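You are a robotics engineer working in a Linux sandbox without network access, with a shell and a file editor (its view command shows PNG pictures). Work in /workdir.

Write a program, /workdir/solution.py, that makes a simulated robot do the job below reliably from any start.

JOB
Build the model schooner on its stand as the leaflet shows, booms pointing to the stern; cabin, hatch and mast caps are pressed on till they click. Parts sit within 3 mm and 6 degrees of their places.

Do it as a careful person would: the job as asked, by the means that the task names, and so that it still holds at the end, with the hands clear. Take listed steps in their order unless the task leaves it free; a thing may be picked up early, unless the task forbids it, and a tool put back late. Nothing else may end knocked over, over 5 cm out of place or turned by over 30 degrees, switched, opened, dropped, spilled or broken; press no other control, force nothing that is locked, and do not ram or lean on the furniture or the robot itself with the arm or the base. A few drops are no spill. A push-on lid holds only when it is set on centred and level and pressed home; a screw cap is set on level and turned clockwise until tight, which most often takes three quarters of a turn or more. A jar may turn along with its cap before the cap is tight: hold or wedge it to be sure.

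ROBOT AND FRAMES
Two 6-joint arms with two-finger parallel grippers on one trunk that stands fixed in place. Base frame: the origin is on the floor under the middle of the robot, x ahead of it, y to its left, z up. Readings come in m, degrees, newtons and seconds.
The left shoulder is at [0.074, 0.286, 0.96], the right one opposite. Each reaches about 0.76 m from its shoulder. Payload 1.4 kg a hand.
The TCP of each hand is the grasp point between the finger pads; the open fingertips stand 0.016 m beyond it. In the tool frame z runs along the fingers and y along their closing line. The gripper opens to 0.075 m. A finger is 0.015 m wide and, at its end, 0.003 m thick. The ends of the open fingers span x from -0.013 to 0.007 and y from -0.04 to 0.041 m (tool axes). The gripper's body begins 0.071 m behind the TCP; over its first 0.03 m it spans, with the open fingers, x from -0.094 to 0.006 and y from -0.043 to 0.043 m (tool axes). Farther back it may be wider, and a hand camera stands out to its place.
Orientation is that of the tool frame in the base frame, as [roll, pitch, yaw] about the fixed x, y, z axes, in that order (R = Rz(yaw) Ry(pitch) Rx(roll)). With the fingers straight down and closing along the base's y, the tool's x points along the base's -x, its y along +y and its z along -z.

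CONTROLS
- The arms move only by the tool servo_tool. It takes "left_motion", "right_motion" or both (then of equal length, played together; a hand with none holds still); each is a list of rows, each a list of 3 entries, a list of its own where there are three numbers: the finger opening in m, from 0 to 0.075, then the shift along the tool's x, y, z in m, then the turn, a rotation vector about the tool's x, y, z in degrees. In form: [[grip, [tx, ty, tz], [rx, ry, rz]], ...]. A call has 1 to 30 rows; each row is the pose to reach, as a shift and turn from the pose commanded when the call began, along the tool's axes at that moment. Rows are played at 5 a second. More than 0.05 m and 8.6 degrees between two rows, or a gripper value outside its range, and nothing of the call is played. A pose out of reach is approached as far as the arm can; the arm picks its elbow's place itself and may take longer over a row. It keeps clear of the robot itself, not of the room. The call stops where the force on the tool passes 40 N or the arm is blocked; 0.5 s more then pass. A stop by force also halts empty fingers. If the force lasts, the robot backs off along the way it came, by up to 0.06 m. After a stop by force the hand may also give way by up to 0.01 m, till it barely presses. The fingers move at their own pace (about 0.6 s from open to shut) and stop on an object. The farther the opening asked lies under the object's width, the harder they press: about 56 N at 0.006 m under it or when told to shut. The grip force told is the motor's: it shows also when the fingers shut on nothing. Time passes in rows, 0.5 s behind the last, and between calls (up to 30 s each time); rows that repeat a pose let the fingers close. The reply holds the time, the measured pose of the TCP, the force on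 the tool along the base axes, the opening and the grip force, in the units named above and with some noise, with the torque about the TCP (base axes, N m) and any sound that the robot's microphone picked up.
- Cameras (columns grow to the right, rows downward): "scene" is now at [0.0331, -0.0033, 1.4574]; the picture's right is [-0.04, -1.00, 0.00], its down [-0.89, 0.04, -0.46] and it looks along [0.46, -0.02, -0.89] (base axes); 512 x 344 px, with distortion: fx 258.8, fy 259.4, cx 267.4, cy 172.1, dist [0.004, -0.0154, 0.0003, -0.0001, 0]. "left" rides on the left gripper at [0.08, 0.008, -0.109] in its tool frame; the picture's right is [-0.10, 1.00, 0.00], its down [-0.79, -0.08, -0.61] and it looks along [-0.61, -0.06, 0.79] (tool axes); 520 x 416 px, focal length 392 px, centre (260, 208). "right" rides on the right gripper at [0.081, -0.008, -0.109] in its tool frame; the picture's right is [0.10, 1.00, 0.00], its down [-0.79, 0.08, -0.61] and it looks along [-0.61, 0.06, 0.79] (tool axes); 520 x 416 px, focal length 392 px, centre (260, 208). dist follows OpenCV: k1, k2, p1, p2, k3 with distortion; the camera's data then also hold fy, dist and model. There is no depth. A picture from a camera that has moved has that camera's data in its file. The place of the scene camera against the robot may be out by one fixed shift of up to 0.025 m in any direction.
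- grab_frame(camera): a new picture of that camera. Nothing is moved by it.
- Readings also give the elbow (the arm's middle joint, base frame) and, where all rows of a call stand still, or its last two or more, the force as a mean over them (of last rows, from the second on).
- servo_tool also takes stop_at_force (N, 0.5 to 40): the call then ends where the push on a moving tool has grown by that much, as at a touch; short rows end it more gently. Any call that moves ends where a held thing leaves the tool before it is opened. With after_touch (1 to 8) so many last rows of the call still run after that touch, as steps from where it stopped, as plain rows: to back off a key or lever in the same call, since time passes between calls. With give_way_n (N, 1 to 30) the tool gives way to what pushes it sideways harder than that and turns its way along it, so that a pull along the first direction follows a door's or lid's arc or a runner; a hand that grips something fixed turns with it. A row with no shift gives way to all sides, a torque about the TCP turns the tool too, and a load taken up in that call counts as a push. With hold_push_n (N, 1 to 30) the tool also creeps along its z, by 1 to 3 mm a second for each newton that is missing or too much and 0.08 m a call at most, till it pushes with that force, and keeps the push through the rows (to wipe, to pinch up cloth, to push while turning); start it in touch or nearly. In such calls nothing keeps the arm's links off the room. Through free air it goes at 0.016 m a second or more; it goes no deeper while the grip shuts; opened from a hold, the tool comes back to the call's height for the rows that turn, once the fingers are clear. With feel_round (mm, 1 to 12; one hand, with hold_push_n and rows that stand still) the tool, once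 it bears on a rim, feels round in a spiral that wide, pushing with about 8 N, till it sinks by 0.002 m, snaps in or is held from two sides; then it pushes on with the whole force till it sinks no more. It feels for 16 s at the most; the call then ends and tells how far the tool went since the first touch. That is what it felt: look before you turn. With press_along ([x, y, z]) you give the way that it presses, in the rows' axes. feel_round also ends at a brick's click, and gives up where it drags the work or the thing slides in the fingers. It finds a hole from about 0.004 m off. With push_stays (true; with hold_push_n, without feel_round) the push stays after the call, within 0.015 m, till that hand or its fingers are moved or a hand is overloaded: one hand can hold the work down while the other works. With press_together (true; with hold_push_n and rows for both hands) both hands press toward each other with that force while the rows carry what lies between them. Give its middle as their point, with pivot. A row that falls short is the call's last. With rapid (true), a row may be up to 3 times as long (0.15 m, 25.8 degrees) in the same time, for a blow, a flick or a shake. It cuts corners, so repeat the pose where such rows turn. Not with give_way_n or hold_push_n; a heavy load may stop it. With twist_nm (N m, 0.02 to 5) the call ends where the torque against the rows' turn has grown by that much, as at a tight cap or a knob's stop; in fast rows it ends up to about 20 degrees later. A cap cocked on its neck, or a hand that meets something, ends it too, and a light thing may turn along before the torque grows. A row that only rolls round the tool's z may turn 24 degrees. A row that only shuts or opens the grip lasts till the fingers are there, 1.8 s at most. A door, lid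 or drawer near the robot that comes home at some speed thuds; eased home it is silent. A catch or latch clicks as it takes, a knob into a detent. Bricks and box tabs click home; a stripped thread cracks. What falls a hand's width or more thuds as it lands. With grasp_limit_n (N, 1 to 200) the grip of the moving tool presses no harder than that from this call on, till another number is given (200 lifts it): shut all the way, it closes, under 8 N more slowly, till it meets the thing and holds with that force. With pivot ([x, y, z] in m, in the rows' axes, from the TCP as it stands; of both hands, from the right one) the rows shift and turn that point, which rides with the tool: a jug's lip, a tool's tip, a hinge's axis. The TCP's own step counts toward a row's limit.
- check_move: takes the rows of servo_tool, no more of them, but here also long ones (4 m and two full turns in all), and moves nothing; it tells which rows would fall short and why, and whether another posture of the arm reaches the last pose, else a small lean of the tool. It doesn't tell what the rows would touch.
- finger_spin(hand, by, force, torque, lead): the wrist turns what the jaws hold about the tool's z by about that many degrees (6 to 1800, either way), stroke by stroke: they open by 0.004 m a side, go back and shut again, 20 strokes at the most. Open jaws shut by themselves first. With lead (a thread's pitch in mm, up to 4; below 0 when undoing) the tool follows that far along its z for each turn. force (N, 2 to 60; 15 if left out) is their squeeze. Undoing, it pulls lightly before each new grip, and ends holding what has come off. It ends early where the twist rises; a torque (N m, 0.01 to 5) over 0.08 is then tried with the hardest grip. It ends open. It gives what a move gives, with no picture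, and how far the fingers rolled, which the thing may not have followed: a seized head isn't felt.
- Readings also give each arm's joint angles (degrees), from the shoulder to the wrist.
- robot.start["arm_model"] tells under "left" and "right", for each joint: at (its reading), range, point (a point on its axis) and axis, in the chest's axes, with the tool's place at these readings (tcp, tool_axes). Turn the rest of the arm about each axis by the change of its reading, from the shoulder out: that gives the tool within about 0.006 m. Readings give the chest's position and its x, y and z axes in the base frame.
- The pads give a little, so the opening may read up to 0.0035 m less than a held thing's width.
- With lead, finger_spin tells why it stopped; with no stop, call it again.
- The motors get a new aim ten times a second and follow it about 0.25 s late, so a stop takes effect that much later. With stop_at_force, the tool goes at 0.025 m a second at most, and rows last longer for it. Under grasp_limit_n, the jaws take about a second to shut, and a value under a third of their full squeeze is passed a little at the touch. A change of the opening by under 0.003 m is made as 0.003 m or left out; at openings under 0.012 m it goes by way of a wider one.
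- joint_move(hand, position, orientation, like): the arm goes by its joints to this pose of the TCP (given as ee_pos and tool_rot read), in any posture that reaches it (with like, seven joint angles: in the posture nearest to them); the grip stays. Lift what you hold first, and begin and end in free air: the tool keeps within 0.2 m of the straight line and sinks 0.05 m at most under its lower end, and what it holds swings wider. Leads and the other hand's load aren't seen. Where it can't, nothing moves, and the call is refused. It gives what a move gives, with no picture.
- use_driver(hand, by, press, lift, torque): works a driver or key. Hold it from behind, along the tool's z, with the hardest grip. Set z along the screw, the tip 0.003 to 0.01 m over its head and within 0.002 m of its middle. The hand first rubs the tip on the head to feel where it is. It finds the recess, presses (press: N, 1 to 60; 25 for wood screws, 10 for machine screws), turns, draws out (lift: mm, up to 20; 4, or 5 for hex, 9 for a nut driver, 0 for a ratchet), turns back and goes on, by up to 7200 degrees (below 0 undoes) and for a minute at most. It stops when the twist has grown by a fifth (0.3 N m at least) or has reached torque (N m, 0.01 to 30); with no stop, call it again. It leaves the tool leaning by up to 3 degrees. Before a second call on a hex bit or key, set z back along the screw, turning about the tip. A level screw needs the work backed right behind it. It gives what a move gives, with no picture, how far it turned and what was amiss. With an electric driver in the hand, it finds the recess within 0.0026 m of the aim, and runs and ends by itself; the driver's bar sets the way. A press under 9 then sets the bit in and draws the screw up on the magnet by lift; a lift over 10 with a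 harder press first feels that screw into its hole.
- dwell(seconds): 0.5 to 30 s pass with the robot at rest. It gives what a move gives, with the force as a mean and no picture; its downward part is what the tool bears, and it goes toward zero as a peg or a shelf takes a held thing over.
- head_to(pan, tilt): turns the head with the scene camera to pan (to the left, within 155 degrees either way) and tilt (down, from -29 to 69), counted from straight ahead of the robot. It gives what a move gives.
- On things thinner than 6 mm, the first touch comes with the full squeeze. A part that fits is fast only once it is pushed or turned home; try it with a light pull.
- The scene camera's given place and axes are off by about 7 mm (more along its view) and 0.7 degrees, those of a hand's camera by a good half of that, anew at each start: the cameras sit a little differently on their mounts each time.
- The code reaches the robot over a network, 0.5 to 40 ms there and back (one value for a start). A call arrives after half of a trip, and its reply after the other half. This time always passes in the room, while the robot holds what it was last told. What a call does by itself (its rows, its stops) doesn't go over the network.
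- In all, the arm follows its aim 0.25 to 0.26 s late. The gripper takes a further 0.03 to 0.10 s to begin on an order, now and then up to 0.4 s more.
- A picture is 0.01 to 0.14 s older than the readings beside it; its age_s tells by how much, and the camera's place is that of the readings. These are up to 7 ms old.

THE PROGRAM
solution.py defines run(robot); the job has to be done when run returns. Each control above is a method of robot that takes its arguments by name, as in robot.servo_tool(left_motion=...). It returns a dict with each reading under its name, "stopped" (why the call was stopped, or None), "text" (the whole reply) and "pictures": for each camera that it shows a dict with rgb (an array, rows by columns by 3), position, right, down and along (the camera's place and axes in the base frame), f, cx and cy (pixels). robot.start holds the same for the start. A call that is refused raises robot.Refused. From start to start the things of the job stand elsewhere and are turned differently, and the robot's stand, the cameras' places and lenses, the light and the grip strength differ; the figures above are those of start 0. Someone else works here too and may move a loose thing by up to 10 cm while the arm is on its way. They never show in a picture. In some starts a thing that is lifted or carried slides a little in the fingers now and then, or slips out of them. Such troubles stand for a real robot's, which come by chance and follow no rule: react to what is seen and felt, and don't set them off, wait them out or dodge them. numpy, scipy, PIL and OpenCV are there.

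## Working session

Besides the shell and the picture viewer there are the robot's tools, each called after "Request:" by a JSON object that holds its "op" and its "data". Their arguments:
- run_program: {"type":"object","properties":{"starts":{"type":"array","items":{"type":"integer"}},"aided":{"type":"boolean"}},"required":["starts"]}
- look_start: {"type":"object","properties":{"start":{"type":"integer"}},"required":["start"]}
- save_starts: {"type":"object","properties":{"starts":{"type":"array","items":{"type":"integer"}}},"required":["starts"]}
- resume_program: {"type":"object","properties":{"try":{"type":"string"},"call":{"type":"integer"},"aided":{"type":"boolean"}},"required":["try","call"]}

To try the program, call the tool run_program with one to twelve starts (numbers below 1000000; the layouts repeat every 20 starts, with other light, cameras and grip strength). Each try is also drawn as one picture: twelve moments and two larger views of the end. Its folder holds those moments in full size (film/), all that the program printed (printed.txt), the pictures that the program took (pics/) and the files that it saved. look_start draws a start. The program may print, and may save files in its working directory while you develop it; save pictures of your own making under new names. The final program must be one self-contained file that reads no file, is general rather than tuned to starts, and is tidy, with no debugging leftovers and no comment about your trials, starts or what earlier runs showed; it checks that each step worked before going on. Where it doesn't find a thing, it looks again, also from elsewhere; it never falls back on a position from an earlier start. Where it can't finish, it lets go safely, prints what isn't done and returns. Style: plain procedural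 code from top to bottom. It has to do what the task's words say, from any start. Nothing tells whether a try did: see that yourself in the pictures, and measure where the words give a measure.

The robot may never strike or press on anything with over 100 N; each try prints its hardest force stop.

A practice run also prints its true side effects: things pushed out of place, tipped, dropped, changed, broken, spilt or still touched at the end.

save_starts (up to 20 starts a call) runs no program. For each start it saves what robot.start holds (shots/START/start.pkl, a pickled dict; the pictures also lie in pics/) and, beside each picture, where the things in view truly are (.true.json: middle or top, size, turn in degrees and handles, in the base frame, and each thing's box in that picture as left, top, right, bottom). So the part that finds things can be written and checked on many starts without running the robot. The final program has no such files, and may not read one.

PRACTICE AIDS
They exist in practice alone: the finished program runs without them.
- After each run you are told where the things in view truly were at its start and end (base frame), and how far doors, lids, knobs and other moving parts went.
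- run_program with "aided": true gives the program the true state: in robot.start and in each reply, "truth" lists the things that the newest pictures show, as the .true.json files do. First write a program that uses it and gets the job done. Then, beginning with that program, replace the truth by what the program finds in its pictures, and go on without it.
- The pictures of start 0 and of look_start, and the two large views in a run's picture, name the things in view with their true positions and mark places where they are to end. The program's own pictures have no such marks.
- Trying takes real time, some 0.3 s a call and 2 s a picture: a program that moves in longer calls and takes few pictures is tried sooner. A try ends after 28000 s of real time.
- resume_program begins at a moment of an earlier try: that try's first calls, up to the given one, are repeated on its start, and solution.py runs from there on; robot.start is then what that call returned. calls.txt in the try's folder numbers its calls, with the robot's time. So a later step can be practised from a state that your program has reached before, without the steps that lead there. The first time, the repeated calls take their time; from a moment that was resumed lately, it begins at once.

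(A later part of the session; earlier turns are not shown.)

View /workdir/runs/002_start1/pics/000_scene.png

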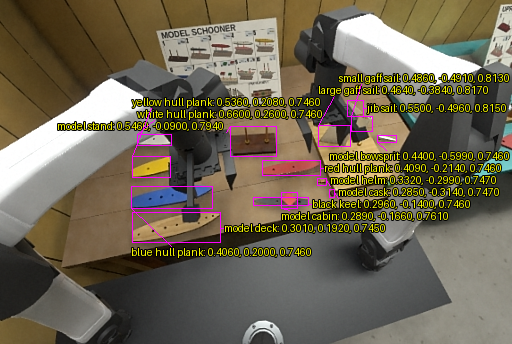

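```bash
cd /workdir; mkdir -p v; cat > mont.py <<'E'
import sys,cv2,numpy as np
def mont(fs,out,cols=3,s=1):
    ims=[cv2.imread(f) if isinstance(f,str) else f for f in fs]
    ims=[cv2.resize(i,None,fx=s,fy=s,interpolation=cv2.INTER_CUBIC) for i in ims]
    h=max(i.shape[0] for i in ims);w=max(i.shape[1] for i in ims)
    rows=(len(ims)+cols-1)//cols
    M=np.zeros((rows*h,cols*w,3),np.uint8)
    for k,i in enumerate(ims):
        M[k//cols*h:k//cols*h+i.shape[0],k%cols*w:k%cols*w+i.shape[1]]=i
        if isinstance(fs[k],str): cv2.putText(M,fs[k][-24:],(k%cols*w+3,k//cols*h+14),0,0.45,(0,255,255),1)
    cv2.imwrite(out,M)
if __name__=='__main__':
    mont(sys.argv[4:],sys.argv[1],int(sys.argv[2]),float(sys.argv[3]))
E
python3 mont.py v/a.png 3 1.2 shots/{0,1,2,3,4,5,6,7,8}/pics/000_scene.png
python3 - <<'E'
import json,glob
seen={}
for s in range(20):
    T={}
    for c in ['scene','left','right']:
        d=json.load(open(f'/workdir/shots/{s}/pics/000_{c}.true.json'))
        for k in d:
            if k not in('time_s','things'): print(s,c,k,d[k])
        for t in d['things']:
            T[(t['name'],tuple(t['centre']))]=t
            seen.setdefault(t['name'],[]).append((s,t))
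    print(s,len(T))
for n,l in seen.items():
    print(n)
    done=set()
    for s,t in l:
        k=(s,tuple(t['centre']))
        if k in done: continue
        done.add(k)
        if s<20: print('   ',s,t['centre'],t['size'] if len(done)==1 or t['size']!=l[0][1]['size'] else '',t['yaw'],t['tilt'],t['foot_top_z'],{k:v for k,v in t.items() if k not in('name','centre','size','yaw','tilt','foot_top_z','box')} or '')
E
```

```text
0 16
1 16
2 16
3 16
4 16
5 16
6 16
7 16
8 16
9 16
10 16
11 16
12 16
13 16
14 16
15 16
16 16
17 16
18 16
19 16
model stand
    0 [0.482, -0.066, 0.794] [0.2, 0.085, 0.108] -91.0 0 [0.74, 0.848] 
    1 [0.546, -0.09, 0.794]  80.0 0 [0.74, 0.848] 
    2 [0.55, -0.032, 0.794]  -76.0 0 [0.74, 0.848] 
    3 [0.536, 0.023, 0.794]  14.0 0 [0.74, 0.848] 
    4 [0.605, -0.065, 0.794]  25.0 0 [0.74, 0.848] 
    5 [0.558, -0.005, 0.794]  131.0 0 [0.74, 0.848] 
    6 [0.575, -0.094, 0.794]  49.0 0 [0.74, 0.848] 
    7 [0.504, 0.087, 0.794]  -29.0 0 [0.74, 0.848] 
    8 [0.518, 0.027, 0.794]  -107.0 0 [0.74, 0.848] 
    9 [0.503, -0.097, 0.794]  -59.0 0 [0.74, 0.848] 
    10 [0.562, -0.021, 0.794]  -134.0 0 [0.74, 0.848] 
    11 [0.529, 0.294, 0.794]  -163.0 0 [0.74, 0.848] 
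    12 [0.574, 0.119, 0.794]  -47.0 0 [0.74, 0.848] 
    13 [0.502, -0.138, 0.794]  -86.0 0 [0.74, 0.848] 
    14 [0.54, 0.117, 0.794]  25.0 0 [0.74, 0.848] 
    15 [0.569, 0.091, 0.794]  -50.0 0 [0.74, 0.848] 
    16 [0.5, 0.105, 0.794]  82.0 0 [0.74, 0.848] 
    17 [0.559, 0.114, 0.794]  109.0 0 [0.74, 0.848] 
    18 [0.54, 0.002, 0.794]  80.0 0 [0.74, 0.848] 
    19 [0.502, -0.057, 0.794]  -38.0 0 [0.74, 0.848] 
black keel
    0 [0.247, -0.13, 0.746] [0.178, 0.026, 0.012] -78.0 0 [0.74, 0.752] 
    1 [0.296, -0.14, 0.746]  74.0 0 [0.74, 0.752] 
    2 [0.318, -0.044, 0.746]  -93.0 0 [0.74, 0.752] 
    3 [0.266, 0.216, 0.746]  -77.0 0 [0.74, 0.752] 
    4 [0.325, -0.075, 0.746]  -89.0 0 [0.74, 0.752] 
    5 [0.302, 0.045, 0.746]  84.0 0 [0.74, 0.752] 
    6 [0.355, -0.18, 0.746]  2.0 0 [0.74, 0.752] 
    7 [0.388, -0.088, 0.746]  153.0 0 [0.74, 0.752] 
    8 [0.231, 0.131, 0.746]  99.0 0 [0.74, 0.752] 
    9 [0.291, -0.062, 0.746]  -98.0 0 [0.74, 0.752] 
    10 [0.331, -0.076, 0.746]  -175.0 0 [0.74, 0.752] 
    11 [0.268, 0.153, 0.746]  92.0 0 [0.74, 0.752] 
    12 [0.291, 0.109, 0.746]  -87.0 0 [0.74, 0.752] 
    13 [0.343, -0.077, 0.746]  -72.0 0 [0.74, 0.752] 
    14 [0.238, -0.056, 0.746]  79.0 0 [0.74, 0.752] 
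    15 [0.267, 0.123, 0.746]  -79.0 0 [0.74, 0.752] 
    16 [0.321, 0.092, 0.746]  -91.0 0 [0.74, 0.752] 
    17 [0.308, 0.035, 0.746]  -84.0 0 [0.74, 0.752] 
    18 [0.38, -0.153, 0.746]  -174.0 0 [0.74, 0.752] 
    19 [0.257, -0.05, 0.746]  -84.0 0 [0.74, 0.752] 
red hull plank
    0 [0.345, 0.01, 0.746] [0.208, 0.043, 0.012] -89.0 0 [0.74, 0.752] 
    1 [0.409, -0.214, 0.746]  -96.0 0 [0.74, 0.752] 
    2 [0.391, -0.06, 0.746]  78.0 0 [0.74, 0.752] 
    3 [0.369, 0.127, 0.746]  -87.0 0 [0.74, 0.752] 
    4 [0.387, -0.054, 0.746]  -85.0 0 [0.74, 0.752] 
    5 [0.386, 0.027, 0.746]  -96.0 0 [0.74, 0.752] 
    6 [0.415, 0.054, 0.746]  -112.0 0 [0.74, 0.752] 
    7 [0.217, -0.111, 0.746]  93.0 0 [0.74, 0.752] 
    8 [0.341, 0.044, 0.746]  67.0 0 [0.74, 0.752] 
    9 [0.427, 0.1, 0.746]  10.0 0 [0.74, 0.752] 
    10 [0.544, -0.182, 0.746]  179.0 0 [0.74, 0.752] 
    11 [0.361, 0.165, 0.746]  -92.0 0 [0.74, 0.752] 
    12 [0.369, -0.006, 0.746]  -87.0 0 [0.74, 0.752] 
    13 [0.543, 0.06, 0.746]  -168.0 0 [0.74, 0.752] 
    14 [0.335, -0.006, 0.746]  -93.0 0 [0.74, 0.752] 
    15 [0.385, 0.04, 0.746]  -101.0 0 [0.74, 0.752] 
    16 [0.392, 0.007, 0.746]  -83.0 0 [0.74, 0.752] 
    17 [0.424, -0.013, 0.746]  -87.0 0 [0.74, 0.752] 
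    18 [0.443, 0.014, 0.746]  -91.0 0 [0.74, 0.752] 
    19 [0.34, -0.051, 0.746]  92.0 0 [0.74, 0.752] 
white hull plank
    0 [0.637, 0.304, 0.746] [0.232, 0.052, 0.012] -163.0 0 [0.74, 0.752] 
    1 [0.66, 0.26, 0.746]  -107.0 0 [0.74, 0.752] 
    2 [0.743, 0.316, 0.746]  -23.0 0 [0.74, 0.752] 
    3 [0.6, 0.337, 0.746]  -80.0 0 [0.74, 0.752] 
    4 [0.632, 0.312, 0.746]  108.0 0 [0.74, 0.752] 
    5 [0.649, 0.315, 0.746]  -72.0 0 [0.74, 0.752] 
    6 [0.673, 0.235, 0.746]  81.0 0 [0.74, 0.752] 
    8 [0.566, 0.298, 0.746]  -86.0 0 [0.74, 0.752] 
    9 [0.596, 0.435, 0.746]  114.0 0 [0.74, 0.752] 
    10 [0.62, 0.297, 0.746]  100.0 0 [0.74, 0.752] 
    11 [0.682, 0.55, 0.746]  1.0 0 [0.74, 0.752] 
    14 [0.614, 0.344, 0.746]  -68.0 0 [0.74, 0.752] 
    15 [0.634, 0.382, 0.746]  -94.0 0 [0.74, 0.752] 
    16 [0.619, 0.39, 0.746]  -132.0 0 [0.74, 0.752] 
    18 [0.699, 0.238, 0.746]  -125.0 0 [0.74, 0.752] 
    19 [0.663, 0.341, 0.746]  163.0 0 [0.74, 0.752] 
yellow hull plank
    0 [0.419, 0.242, 0.746] [0.25, 0.056, 0.012] -84.0 0 [0.74, 0.752] 
    1 [0.536, 0.208, 0.746]  -86.0 0 [0.74, 0.752] 
    2 [0.557, 0.314, 0.746]  -94.0 0 [0.74, 0.752] 
    3 [0.448, 0.473, 0.746]  -97.0 0 [0.74, 0.752] 
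    4 [0.523, 0.256, 0.746]  -89.0 0 [0.74, 0.752] 
    5 [0.517, 0.28, 0.746]  -90.0 0 [0.74, 0.752] 
    6 [0.537, 0.334, 0.746]  -87.0 0 [0.74, 0.752] 
    7 [0.397, 0.322, 0.746]  -88.0 0 [0.74, 0.752] 
    8 [0.462, 0.346, 0.746]  91.0 0 [0.74, 0.752] 
    9 [0.449, 0.304, 0.746]  -84.0 0 [0.74, 0.752] 
    10 [0.505, 0.268, 0.746]  -96.0 0 [0.74, 0.752] 
    11 [0.427, 0.546, 0.746]  -85.0 0 [0.74, 0.752] 
    12 [0.499, 0.414, 0.746]  88.0 0 [0.74, 0.752] 
    13 [0.53, 0.279, 0.746]  95.0 0 [0.74, 0.752] 
    14 [0.443, 0.397, 0.746]  -92.0 0 [0.74, 0.752] 
    15 [0.513, 0.359, 0.746]  -84.0 0 [0.74, 0.752] 
    16 [0.469, 0.401, 0.746]  -88.0 0 [0.74, 0.752] 
    17 [0.509, 0.428, 0.746]  98.0 0 [0.74, 0.752] 
    18 [0.538, 0.261, 0.746]  -96.0 0 [0.74, 0.752] 
    19 [0.474, 0.327, 0.746]  -93.0 0 [0.74, 0.752] 
blue hull plank
    0 [0.307, 0.347, 0.746] [0.263, 0.058, 0.012] -88.0 0 [0.74, 0.752] 
    1 [0.406, 0.2, 0.746]  -93.0 0 [0.74, 0.752] 
    2 [0.451, 0.319, 0.746]  -93.0 0 [0.74, 0.752] 
    3 [0.323, 0.431, 0.746]  -77.0 0 [0.74, 0.752] 
    4 [0.445, 0.246, 0.746]  -88.0 0 [0.74, 0.752] 
    5 [0.431, 0.284, 0.746]  -93.0 0 [0.74, 0.752] 
    6 [0.442, 0.361, 0.746]  -98.0 0 [0.74, 0.752] 
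    7 [0.324, 0.334, 0.746]  -88.0 0 [0.74, 0.752] 
    8 [0.327, 0.444, 0.746]  -88.0 0 [0.74, 0.752] 
    9 [0.356, 0.334, 0.746]  -88.0 0 [0.74, 0.752] 
    10 [0.408, 0.297, 0.746]  -98.0 0 [0.74, 0.752] 
    11 [0.349, 0.485, 0.746]  -84.0 0 [0.74, 0.752] 
    12 [0.413, 0.316, 0.746]  -89.0 0 [0.74, 0.752] 
    13 [0.426, 0.322, 0.746]  -91.0 0 [0.74, 0.752] 
    14 [0.35, 0.322, 0.746]  -93.0 0 [0.74, 0.752] 
    15 [0.378, 0.395, 0.746]  -90.0 0 [0.74, 0.752] 
    16 [0.394, 0.348, 0.746]  -89.0 0 [0.74, 0.752] 
    17 [0.408, 0.323, 0.746]  -88.0 0 [0.74, 0.752] 
    18 [0.438, 0.311, 0.746]  -99.0 0 [0.74, 0.752] 
    19 [0.398, 0.343, 0.746]  -93.0 0 [0.74, 0.752] 
model deck
    0 [0.214, 0.223, 0.745] [0.268, 0.059, 0.01] -86.0 0 [0.74, 0.75] 
    1 [0.301, 0.192, 0.745]  -90.0 0 [0.74, 0.75] 
    2 [0.335, 0.34, 0.745]  -93.0 0 [0.74, 0.75] 
    3 [0.208, 0.456, 0.745]  -84.0 0 [0.74, 0.75] 
    4 [0.358, 0.236, 0.745]  -93.0 0 [0.74, 0.75] 
    5 [0.341, 0.313, 0.745]  -90.0 0 [0.74, 0.75] 
    6 [0.348, 0.387, 0.745]  -92.0 0 [0.74, 0.75] 
    7 [0.223, 0.269, 0.745]  -101.0 0 [0.74, 0.75] 
    8 [0.238, 0.499, 0.745]  -87.0 0 [0.74, 0.75] 
    9 [0.256, 0.325, 0.745]  -90.0 0 [0.74, 0.75] 
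    10 [0.303, 0.279, 0.745]  -100.0 0 [0.74, 0.75] 
    11 [0.238, 0.535, 0.745]  -89.0 0 [0.74, 0.75] 
    12 [0.321, 0.426, 0.745]  87.0 0 [0.74, 0.75] 
    13 [0.325, 0.293, 0.745]  -90.0 0 [0.74, 0.75] 
    14 [0.265, 0.327, 0.745]  -96.0 0 [0.74, 0.75] 
    15 [0.29, 0.41, 0.745]  -93.0 0 [0.74, 0.75] 
    16 [0.28, 0.385, 0.745]  -85.0 0 [0.74, 0.75] 
    17 [0.327, 0.345, 0.745]  -89.0 0 [0.74, 0.75] 
    18 [0.314, 0.258, 0.745]  -93.0 0 [0.74, 0.75] 
    19 [0.262, 0.28, 0.745]  -93.0 0 [0.74, 0.75] 
model helm
    0 [0.562, -0.001, 0.747] [0.014, 0.02, 0.031] -89.0 90 [0.74, 0.754] 
    1 [0.332, -0.299, 0.747]  44.0 90 [0.74, 0.754] 
    2 [0.607, -0.261, 0.747]  -97.0 90 [0.74, 0.754] 
    3 [0.426, -0.074, 0.747]  69.0 90 [0.74, 0.754] 
    4 [0.716, -0.365, 0.747]  52.0 90 [0.74, 0.754] 
    5 [0.596, -0.176, 0.747]  23.0 90 [0.74, 0.754] 
    6 [0.429, 0.033, 0.759]  120.0 90 [0.752, 0.766] 
    7 [0.49, -0.025, 0.747]  -62.0 90 [0.74, 0.754] 
    8 [0.313, -0.027, 0.759]  26.0 90 [0.752, 0.766] 
    10 [0.412, -0.087, 0.747]  -146.0 90 [0.74, 0.754] 
    11 [0.277, 0.258, 0.747]  -34.0 90 [0.74, 0.754] 
    12 [0.49, -0.131, 0.747]  -42.0 90 [0.74, 0.754] 
    13 [0.743, -0.242, 0.747]  170.0 90 [0.74, 0.754] 
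    14 [0.307, -0.161, 0.747]  28.0 90 [0.74, 0.754] 
    15 [0.38, 0.025, 0.759]  90.0 90 [0.752, 0.766] 
    16 [0.611, -0.118, 0.747]  166.0 90 [0.74, 0.754] 
    17 [0.538, -0.108, 0.747]  -122.0 90 [0.74, 0.754] 
    18 [0.548, -0.266, 0.747]  13.0 90 [0.74, 0.754] 
    19 [0.443, -0.49, 0.747]  115.0 90 [0.74, 0.754] 
model cask
    0 [0.434, -0.204, 0.753] [0.014, 0.014, 0.026] 142.0 0 [0.74, 0.766] 
    0 [0.28, -0.099, 0.753]  -119.0 0 [0.74, 0.766] 
    1 [0.285, -0.314, 0.747]  133.0 96 [0.738, 0.756] 
    1 [0.614, -0.35, 0.753]  40.0 0 [0.74, 0.766] 
    2 [0.454, 0.001, 0.753]  -50.0 0 [0.74, 0.766] 
    2 [0.493, -0.475, 0.753]  -162.0 0 [0.74, 0.766] 
    3 [0.428, 0.136, 0.753]  -75.0 0 [0.74, 0.766] 
    3 [0.662, -0.238, 0.753]  -117.0 0 [0.74, 0.766] 
    4 [0.554, -0.24, 0.753]  -37.0 0 [0.74, 0.766] 
    4 [0.472, -0.086, 0.753]  -130.0 0 [0.74, 0.766] 
    5 [0.558, -0.163, 0.753]  170.0 0 [0.74, 0.766] 
    5 [0.664, -0.299, 0.753]  -86.0 0 [0.74, 0.766] 
    6 [0.585, -0.411, 0.753]  22.0 0 [0.74, 0.766] 
    7 [0.45, -0.121, 0.765]  -76.0 0 [0.752, 0.778] 
    8 [0.447, -0.343, 0.753]  -130.0 0 [0.74, 0.766] 
    8 [0.536, -0.196, 0.753]  47.0 0 [0.74, 0.766] 
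    9 [0.661, -0.217, 0.753]  -59.0 0 [0.74, 0.766] 
    9 [0.476, -0.449, 0.753]  -164.0 0 [0.74, 0.766] 
    10 [0.345, -0.281, 0.753]  -174.0 0 [0.74, 0.766] 
    11 [0.655, -0.016, 0.753]  -90.0 0 [0.74, 0.766] 
    12 [0.484, -0.489, 0.753]  70.0 0 [0.74, 0.766] 
    12 [0.377, -0.087, 0.765]  30.0 0 [0.752, 0.778] 
    13 [0.425, -0.061, 0.753]  -153.0 0 [0.74, 0.766] 
    13 [0.367, -0.09, 0.753]  -83.0 0 [0.74, 0.766] 
    14 [0.272, -0.422, 0.747]  148.0 96 [0.738, 0.756] 
    14 [0.615, -0.125, 0.753]  -165.0 0 [0.74, 0.766] 
    15 [0.54, -0.075, 0.753]  65.0 0 [0.74, 0.766] 
    15 [0.242, -0.3, 0.753]  176.0 0 [0.74, 0.766] 
    16 [0.386, -0.45, 0.747]  65.0 96 [0.736, 0.758] 
    16 [0.584, -0.044, 0.753]  -9.0 0 [0.74, 0.766] 
    17 [0.345, -0.508, 0.747]  -1.0 96 [0.736, 0.758] 
    17 [0.364, -0.124, 0.753]  -44.0 0 [0.74, 0.766] 
    18 [0.321, -0.201, 0.753]  -13.0 0 [0.74, 0.766] 
    19 [0.621, -0.267, 0.753]  -84.0 0 [0.74, 0.766] 
    19 [0.333, -0.126, 0.765]  -130.0 0 [0.752, 0.778] 
model bowsprit
    0 [0.332, -0.491, 0.745] [0.068, 0.01, 0.019] 22.0 90 [0.738, 0.752] 
    1 [0.44, -0.599, 0.746]  -114.0 9 [0.731, 0.761] 
    2 [0.478, -0.212, 0.746]  -50.0 9 [0.731, 0.761] 
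    3 [0.329, 0.082, 0.745]  71.0 90 [0.738, 0.752] 
    4 [0.395, -0.254, 0.746]  -2.0 9 [0.731, 0.761] 
    5 [0.418, -0.192, 0.746]  137.0 9 [0.731, 0.761] 
    6 [0.359, -0.463, 0.746]  132.0 9 [0.731, 0.761] 
    7 [0.278, 0.088, 0.746]  93.0 9 [0.731, 0.761] 
    8 [0.358, -0.002, 0.753]  -177.0 98 [0.74, 0.766] 
    9 [0.365, -0.115, 0.746]  103.0 9 [0.731, 0.761] 
    10 [0.546, -0.218, 0.745]  -4.0 90 [0.738, 0.752] 
    11 [0.592, -0.022, 0.746]  117.0 9 [0.731, 0.761] 
    12 [0.461, -0.048, 0.746]  139.0 9 [0.731, 0.761] 
    13 [0.645, -0.135, 0.746]  67.0 9 [0.731, 0.761] 
    14 [0.566, -0.083, 0.746]  96.0 9 [0.731, 0.761] 
    15 [0.632, -0.136, 0.746]  60.0 9 [0.731, 0.761] 
    16 [0.674, -0.275, 0.746]  -4.0 9 [0.731, 0.761] 
    17 [0.493, -0.483, 0.746]  -174.0 9 [0.731, 0.761] 
    18 [0.326, -0.496, 0.749]  -164.0 180 [0.74, 0.759] 
    19 [0.277, 0.112, 0.746]  136.0 9 [0.731, 0.761] 
jib sail
    0 [0.555, -0.411, 0.815] [0.089, 0.011, 0.121] -84.0 0 [0.755, 0.876] 
    1 [0.55, -0.496, 0.815]  -92.0 0 [0.755, 0.876] 
    2 [0.555, -0.416, 0.815]  -94.0 0 [0.755, 0.876] 
    3 [0.567, -0.24, 0.815]  -83.0 0 [0.755, 0.876] 
    4 [0.613, -0.426, 0.815]  -89.0 0 [0.755, 0.876] 
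    5 [0.547, -0.435, 0.815]  -93.0 0 [0.755, 0.876] 
    6 [0.527, -0.392, 0.815]  -96.0 0 [0.755, 0.876] 
    7 [0.49, -0.387, 0.815]  -88.0 0 [0.755, 0.876] 
    8 [0.502, -0.263, 0.815]  -89.0 0 [0.755, 0.876] 
    9 [0.588, -0.383, 0.815]  -84.0 0 [0.755, 0.876] 
    10 [0.514, -0.468, 0.815]  -94.0 0 [0.755, 0.876] 
    11 [0.564, -0.156, 0.815]  -85.0 0 [0.755, 0.876] 
    12 [0.579, -0.393, 0.815]  -89.0 0 [0.755, 0.876] 
    13 [0.641, -0.412, 0.815]  -85.0 0 [0.755, 0.876] 
    14 [0.491, -0.362, 0.815]  -93.0 0 [0.755, 0.876] 
    15 [0.538, -0.315, 0.815]  -91.0 0 [0.755, 0.876] 
    18 [0.539, -0.449, 0.815]  -94.0 0 [0.755, 0.876] 
    19 [0.509, -0.392, 0.815]  -93.0 0 [0.755, 0.876] 
model mast
    0 [0.54, -0.276, 0.817] [0.013, 0.013, 0.149] -84.0 0 [0.743, 0.892] 
    0 [0.546, -0.331, 0.817]  -84.0 0 [0.743, 0.892] 
    1 [0.555, -0.361, 0.817]  -92.0 0 [0.743, 0.892] 
    2 [0.564, -0.281, 0.817]  -94.0 0 [0.743, 0.892] 
    2 [0.561, -0.336, 0.817]  -94.0 0 [0.743, 0.892] 
    3 [0.551, -0.105, 0.817]  -83.0 0 [0.743, 0.892] 
    3 [0.557, -0.16, 0.817]  -83.0 0 [0.743, 0.892] 
    4 [0.611, -0.29, 0.817]  -89.0 0 [0.743, 0.892] 
    4 [0.612, -0.345, 0.817]  -89.0 0 [0.743, 0.892] 
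    5 [0.554, -0.3, 0.817]  -93.0 0 [0.743, 0.892] 
    5 [0.551, -0.355, 0.817]  -93.0 0 [0.743, 0.892] 
    6 [0.541, -0.257, 0.817]  -96.0 0 [0.743, 0.892] 
    6 [0.535, -0.312, 0.817]  -96.0 0 [0.743, 0.892] 
    7 [0.485, -0.252, 0.817]  -88.0 0 [0.743, 0.892] 
    7 [0.487, -0.307, 0.817]  -88.0 0 [0.743, 0.892] 
    8 [0.5, -0.128, 0.817]  -89.0 0 [0.743, 0.892] 
    8 [0.501, -0.183, 0.817]  -89.0 0 [0.743, 0.892] 
    9 [0.574, -0.248, 0.817]  -84.0 0 [0.743, 0.892] 
    9 [0.579, -0.302, 0.817]  -84.0 0 [0.743, 0.892] 
    10 [0.523, -0.333, 0.817]  -94.0 0 [0.743, 0.892] 
    11 [0.551, -0.021, 0.817]  -85.0 0 [0.743, 0.892] 
    11 [0.556, -0.075, 0.817]  -85.0 0 [0.743, 0.892] 
    12 [0.578, -0.257, 0.817]  -89.0 0 [0.743, 0.892] 
    12 [0.579, -0.312, 0.817]  -89.0 0 [0.743, 0.892] 
    13 [0.63, -0.277, 0.817]  -85.0 0 [0.743, 0.892] 
    13 [0.634, -0.332, 0.817]  -85.0 0 [0.743, 0.892] 
    14 [0.498, -0.226, 0.817]  -93.0 0 [0.743, 0.892] 
    15 [0.54, -0.179, 0.817]  -91.0 0 [0.743, 0.892] 
    15 [0.539, -0.234, 0.817]  -91.0 0 [0.743, 0.892] 
    16 [0.555, -0.203, 0.817]  -89.0 0 [0.743, 0.892] 
    16 [0.556, -0.258, 0.817]  -89.0 0 [0.743, 0.892] 
    17 [0.591, -0.244, 0.817]  -88.0 0 [0.743, 0.892] 
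    17 [0.593, -0.299, 0.817]  -88.0 0 [0.743, 0.892] 
    18 [0.545, -0.368, 0.817]  -94.0 0 [0.743, 0.892] 
    19 [0.515, -0.256, 0.817]  -93.0 0 [0.743, 0.892] 
large gaff sail
    0 [0.456, -0.308, 0.817] [0.097, 0.014, 0.107] -85.0 1 [0.763, 0.871] 
    1 [0.464, -0.384, 0.817]  -116.0 1 [0.763, 0.871] 
    2 [0.53, -0.324, 0.817]  -95.0 1 [0.763, 0.871] 
    3 [0.519, -0.142, 0.817]  -76.0 1 [0.763, 0.871] 
    4 [0.53, -0.318, 0.817]  -84.0 1 [0.763, 0.871] 
    5 [0.519, -0.368, 0.817]  -95.0 1 [0.763, 0.871] 
    6 [0.474, -0.278, 0.817]  -96.0 1 [0.763, 0.871] 
    7 [0.31, -0.276, 0.817]  -87.0 1 [0.763, 0.871] 
    8 [0.436, -0.156, 0.817]  -89.0 1 [0.763, 0.871] 
    9 [0.48, -0.298, 0.817]  -86.0 1 [0.763, 0.871] 
    10 [0.48, -0.349, 0.817]  -93.0 1 [0.763, 0.871] 
    11 [0.514, -0.05, 0.817]  -88.0 1 [0.763, 0.871] 
    12 [0.537, -0.286, 0.817]  -100.0 1 [0.763, 0.871] 
    13 [0.519, -0.33, 0.817]  -98.0 1 [0.763, 0.871] 
    14 [0.45, -0.25, 0.817]  -72.0 1 [0.763, 0.871] 
    15 [0.501, -0.203, 0.817]  -95.0 1 [0.763, 0.871] 
    16 [0.514, -0.235, 0.817]  -95.0 1 [0.763, 0.871] 
    17 [0.506, -0.276, 0.817]  -89.0 1 [0.763, 0.871] 
    18 [0.467, -0.332, 0.817]  -129.0 1 [0.763, 0.871] 
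    19 [0.482, -0.287, 0.817]  -93.0 1 [0.763, 0.871] 
small gaff sail
    0 [0.49, -0.414, 0.813] [0.067, 0.014, 0.098] -84.0 1 [0.763, 0.862] 
    1 [0.486, -0.491, 0.813]  -92.0 1 [0.763, 0.862] 
    2 [0.491, -0.408, 0.813]  -94.0 1 [0.763, 0.862] 
    3 [0.502, -0.244, 0.813]  -83.0 1 [0.763, 0.862] 
    4 [0.548, -0.424, 0.813]  -89.0 1 [0.763, 0.862] 
    5 [0.483, -0.429, 0.813]  -93.0 1 [0.763, 0.862] 
    6 [0.463, -0.382, 0.813]  -96.0 1 [0.763, 0.862] 
    7 [0.425, -0.386, 0.813]  -88.0 1 [0.763, 0.862] 
    8 [0.437, -0.261, 0.813]  -89.0 1 [0.763, 0.862] 
    9 [0.523, -0.386, 0.813]  -84.0 1 [0.763, 0.862] 
    10 [0.449, -0.461, 0.813]  -94.0 1 [0.763, 0.862] 
    11 [0.499, -0.158, 0.813]  -85.0 1 [0.763, 0.862] 
    12 [0.515, -0.39, 0.813]  -89.0 1 [0.763, 0.862] 
    13 [0.576, -0.414, 0.813]  -85.0 1 [0.763, 0.862] 
    14 [0.427, -0.355, 0.813]  -93.0 1 [0.763, 0.862] 
    15 [0.473, -0.311, 0.813]  -91.0 1 [0.763, 0.862] 
    16 [0.492, -0.336, 0.813]  -89.0 1 [0.763, 0.862] 
    17 [0.532, -0.379, 0.813]  -88.0 1 [0.763, 0.862] 
    18 [0.475, -0.44, 0.813]  -94.0 1 [0.763, 0.862] 
    19 [0.444, -0.385, 0.813]  -93.0 1 [0.763, 0.862] 
model cabin
    1 [0.289, -0.166, 0.761] [0.038, 0.034, 0.018] -150.0 0 [0.752, 0.77] 
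    6 [0.428, -0.196, 0.768]  -128.0 18 [0.751, 0.784] 
    7 [0.304, -0.153, 0.749]  89.0 0 [0.74, 0.758] 
    9 [0.273, -0.237, 0.759]  170.0 86 [0.739, 0.778] 
    10 [0.275, -0.355, 0.773]  101.0 0 [0.764, 0.782] 
    11 [0.387, -0.122, 0.773]  -75.0 0 [0.764, 0.782] 
    12 [0.33, -0.208, 0.757]  -7.0 86 [0.739, 0.774] 
    13 [0.402, -0.284, 0.773]  129.0 0 [0.764, 0.782] 
    14 [0.32, -0.274, 0.773]  -128.0 0 [0.764, 0.782] 
    16 [0.341, -0.226, 0.773]  82.0 0 [0.764, 0.782] 
    17 [0.296, -0.271, 0.757]  96.0 86 [0.739, 0.774] 
    18 [0.336, -0.153, 0.761]  34.0 0 [0.752, 0.77] 
    19 [0.374, -0.229, 0.773]  7.0 0 [0.764, 0.782] 
cargo hatch
    7 [0.186, -0.243, 0.746] [0.028, 0.032, 0.013] -82.0 0 [0.74, 0.753] 
    10 [0.358, -0.471, 0.77]  126.0 0 [0.764, 0.777] 
    17 [0.317, -0.208, 0.754]  -87.0 84 [0.739, 0.768] 
    18 [0.317, -0.257, 0.754]  84.0 84 [0.739, 0.768] 
```

View /workdir/v/a.png

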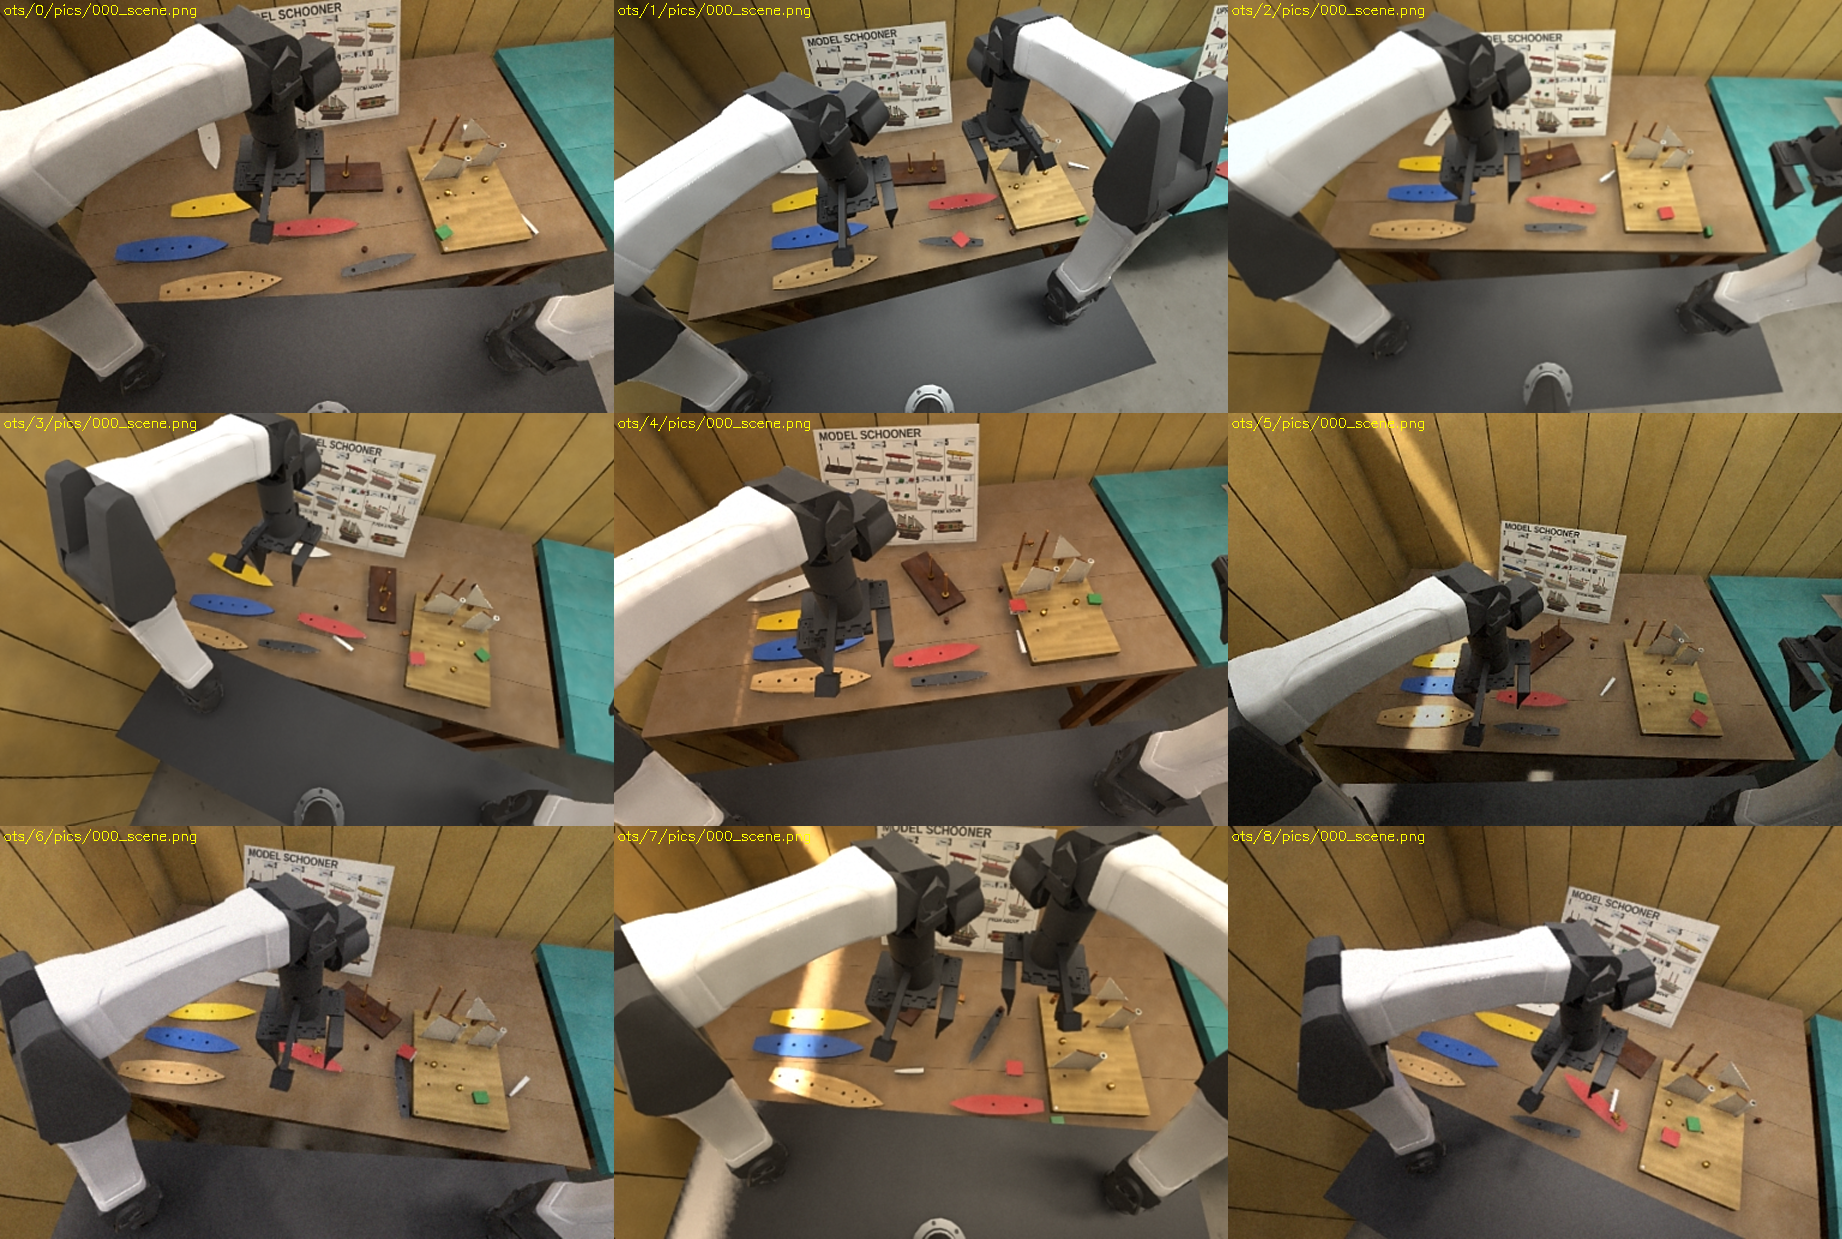

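```bash
cd /workdir; cat > lib0.py <<'E'
import numpy as np, cv2, pickle
from scipy.spatial.transform import Rotation as Rot
np.set_printoptions(precision=4, suppress=True, linewidth=200)
class G: pass
S=G()
def rpy(a): return Rot.from_euler('xyz',a,degrees=True).as_matrix()
def pose(h,r=None):
    r=r or S.last
    return np.array(r[h+'_ee_pos']),rpy(r[h+'_tool_rot'])
def init(robot):
    S.robot=robot;S.last=robot.start;S.grip={h:robot.start[h+'_width'] for h in('left','right')}
    S.cmd={h:pose(h) for h in('left','right')}
    S.log=[]
def rows_to(h,p,R,grip=None,v=0.03,w=7,hold=0):
    p0,R0=S.cmd[h]
    d=R0.T@(np.array(p)-p0);rv=Rot.from_matrix(R0.T@R).as_rotvec(degrees=True)
    n=int(max(1,np.ceil(np.linalg.norm(d)/v),np.ceil(np.linalg.norm(rv)/w)))
    g=S.grip[h] if grip is None else grip
    g=min(max(g,0),0.075)
    rows=[[g,list(d*k/n),list(rv*k/n)] for k in range(1,n+1)]
    return rows+[rows[-1]]*hold
def move(h,p,R,grip=None,v=0.03,w=7,hold=0,**kw):
    rows=rows_to(h,p,R,grip,v,w,hold)
    if len(rows)>30:
        p0,R0=S.cmd[h];r=rows[24]
        move(h,p0+R0@r[1],R0@Rot.from_rotvec(r[2],degrees=True).as_matrix(),grip,v,w,0,**kw)
        return move(h,p,R,grip,v,w,hold,**kw)
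    S.last=S.robot.servo_tool(**{h+'_motion':rows},**kw)
    S.cmd[h]=(np.array(p,float),R);S.grip[h]=rows[-1][0]
    return S.last
def down(yaw,pitch=0):
    return rpy([0,0,yaw])@rpy([0,-pitch,0])@rpy([180,0,180])
def shot(cam,name):
    r=S.robot.grab_frame(camera=cam)
    S.log.append((name,cam,r))
    return r
def save():
    pickle.dump(S.log,open('log.pkl','wb'))
E
cat > exp.py <<'E'
def run(robot):
    init(robot)
    r=move('left',[0.25,0.45,1.0],down(0))
    print(r['text']);print(r.keys()); print(r['pictures'].keys())
    print([t['name'] for t in r.get('truth',[])])
    r=shot('scene','s');print(r['text']);print(r.keys())
    for y in (0.16,0.08,0.0):
      for z in (1.0,0.93,0.86):
        r=move('left',[0.62,y,z],down(0,45),hold=1)
        print(r['left_ee_pos'],r['left_tool_rot'],r['left_joint angles'],r['stopped'])
        shot('left','leaf')
    move('left',[0.25,0.45,1.0],down(0))
    save()
E
cat lib0.py exp.py > solution.py
```

```text
(no output)
```

Request:
{"op": "run_program", "data": {"starts": [0], "aided": true}}

```text
start 0: the program ran to its end; ended at 23 s after 21 calls; force stops 0; side effects: none; picture: runs/003_start0/film.png
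truly, at the start (base frame, m): model stand middle [0.482, -0.066, 0.794], turned -91.0 degrees; black keel middle [0.247, -0.13, 0.746], turned -78.0 degrees; red hull plank middle [0.345, 0.01, 0.746], turned -89.0 degrees; white hull plank middle [0.637, 0.304, 0.746], turned -163.0 degrees; yellow hull plank middle [0.419, 0.242, 0.746], turned -84.0 degrees; blue hull plank middle [0.307, 0.347, 0.746], turned -88.0 degrees; model deck middle [0.214, 0.223, 0.745], turned -86.0 degrees; model helm middle [0.562, -0.001, 0.747], turned -89.0 degrees; model cask middle [0.434, -0.204, 0.753], turned 142.0 degrees; model cask middle [0.28, -0.099, 0.753], turned -119.0 degrees; model bowsprit middle [0.332, -0.491, 0.745], turned 22.0 degrees; jib sail middle [0.555, -0.411, 0.815], turned -84.0 degrees; model mast middle [0.54, -0.276, 0.817], turned -84.0 degrees; model mast middle [0.546, -0.331, 0.817], turned -84.0 degrees; large gaff sail middle [0.456, -0.308, 0.817], turned -85.0 degrees; small gaff sail middle [0.49, -0.414, 0.813], turned -84.0 degrees
truly, at the end (base frame, m): model stand middle [0.482, -0.066, 0.794], turned -91.0 degrees; black keel middle [0.247, -0.13, 0.746], turned -78.0 degrees; red hull plank middle [0.345, 0.01, 0.746], turned -89.0 degrees; white hull plank middle [0.637, 0.304, 0.746], turned -163.0 degrees; yellow hull plank middle [0.419, 0.242, 0.746], turned -84.0 degrees; blue hull plank middle [0.307, 0.347, 0.746], turned -88.0 degrees; model deck middle [0.214, 0.223, 0.745], turned -86.0 degrees; model helm middle [0.562, -0.001, 0.747], turned -89.0 degrees; model cask middle [0.434, -0.204, 0.753], turned 142.0 degrees; model cask middle [0.28, -0.099, 0.753], turned -119.0 degrees; model bowsprit middle [0.332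, -0.491, 0.745], turned 22.0 degrees; jib sail middle [0.555, -0.411, 0.815], turned -84.0 degrees; model mast middle [0.54, -0.276, 0.817], turned -84.0 degrees; model mast middle [0.546, -0.331, 0.817], turned -84.0 degrees; large gaff sail middle [0.456, -0.308, 0.817], turned -85.0 degrees; small gaff sail middle [0.49, -0.414, 0.813], turned -84.0 degrees
clock: 3.3
left_ee_pos: [0.2462, 0.4498, 1.0004]
left_tool_rot: [179.7, -0.3, -179.9]
left_force: [-2.1, -1.7, -0.2]
left_wrist_torque: [0.01, 0.01, 0.03]
left_width: 0.075
left_grasp_force: 0.1
left_joint angles: [-32.8, 0.7, 0.0, 99.3, 80.1, 90.4, -32.7]
left_elbow: [0.0799, 0.313, 1.224]
right_ee_pos: [0.2147, -0.5081, 1.0031]
right_tool_rot: [-179.4, 0.1, 179.8]
right_force: [0.5, 0.3, 0.2]
right_wrist_torque: [-0.03, -0.02, 0.01]
right_width: 0.075
right_grasp_force: 0.1
right_joint angles: [-46.1, 3.1, 0.0, 96.1, 80.3, 90.3, -45.9]
right_elbow: [0.0841, -0.3251, 1.2241]
left joints allow a turn about the tool's z of: [80.0, -160.0]
chest position: [0.0, 0.0, 0.96]
chest axes: [[1.0, 0.0, 0.0], [0.0, 1.0, 0.0], [0.0, 0.0, 1.0]]
head pan, tilt: [-2.4, 62.4]
dict_keys(['stopped', 'text', 'clock', 'left_ee_pos', 'left_tool_rot', 'left_force', 'left_wrist_torque', 'left_width', 'left_grasp_force', 'left_joint angles', 'left_elbow', 'right_ee_pos', 'right_tool_rot', 'right_force', 'right_wrist_torque', 'right_width', 'right_grasp_force', 'right_joint angles', 'right_elbow', "left joints allow a turn about the tool's z of", 'chest position', 'chest axes', 'head pan, tilt', 'truth', 'pictures'])
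dict_keys([])
['model stand', 'black keel', 'red hull plank', 'white hull plank', 'yellow hull plank', 'blue hull plank', 'model deck', 'model helm', 'model cask', 'model cask', 'model bowsprit', 'jib sail', 'model mast', 'model mast', 'large gaff sail', 'small gaff sail']
taken
dict_keys(['stopped', 'text', 'taken', 'truth', 'pictures'])
[0.6178, 0.1609, 1.0024] [-179.9, 44.9, 179.8] [16.4, 40.6, 0.0, 53.1, 42.6, 101.2, 11.6] None
[0.6207, 0.1597, 0.9343] [-179.8, 45.2, 179.9] [16.4, 40.5, 0.0, 68.9, 26.6, 101.3, 11.7] None
[0.6207, 0.1598, 0.8678] [-179.6, 45.5, -179.9] [16.4, 43.8, 0.0, 78.9, 12.9, 101.3, 11.7] None
[0.6205, 0.0799, 1.003] [-179.6, 45.3, -180.0] [24.8, 56.0, 0.0, 24.9, 56.5, 106.9, 18.0] None
[0.6199, 0.0798, 0.9236] [179.7, 44.2, 179.6] [24.9, 50.2, 0.0, 53.6, 34.8, 107.0, 18.1] None
[0.6216, 0.0787, 0.8725] [-179.2, 45.8, -179.7] [24.9, 50.7, 0.0, 65.3, 20.8, 107.0, 18.1] None
[0.6193, 0.0274, 0.9579] [-179.4, 45.4, -179.9] [29.9, 65.1, 0.0, 17.8, 55.6, 110.3, 22.0] None
[0.6167, 0.0277, 0.8712] [179.4, 43.8, 179.3] [30.0, 59.5, 0.0, 47.8, 33.1, 110.4, 22.1] None
[0.6213, 0.0255, 0.8234] [-179.1, 45.7, -179.6] [30.0, 61.4, 0.0, 56.1, 20.7, 110.4, 22.1] None
```

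```bash
cd /workdir; ls runs/003_start0 runs/003_start0/pics; cat runs/003_start0/calls.txt | head -5; python3 mont.py v/a.png 3 1.2 runs/003_start0/pics/*left.png
```

```text
runs/003_start0:
calls.txt
film
film.png
log.pkl
pics
printed.txt
solution.py

runs/003_start0/pics:
000_left.json
000_left.png
000_right.json
000_right.png
000_scene.json
000_scene.png
002_scene.json
002_scene.png
004_left.json
004_left.png
007_left.json
007_left.png
009_left.json
009_left.png
011_left.json
011_left.png
013_left.json
013_left.png
016_left.json
016_left.png
018_left.json
018_left.png
020_left.json
020_left.png
022_left.json
022_left.png
1 3.3 s servo_tool
2 3.3 s grab_frame
3 7.3 s servo_tool
4 7.3 s grab_frame
5 8.6 s servo_tool
```

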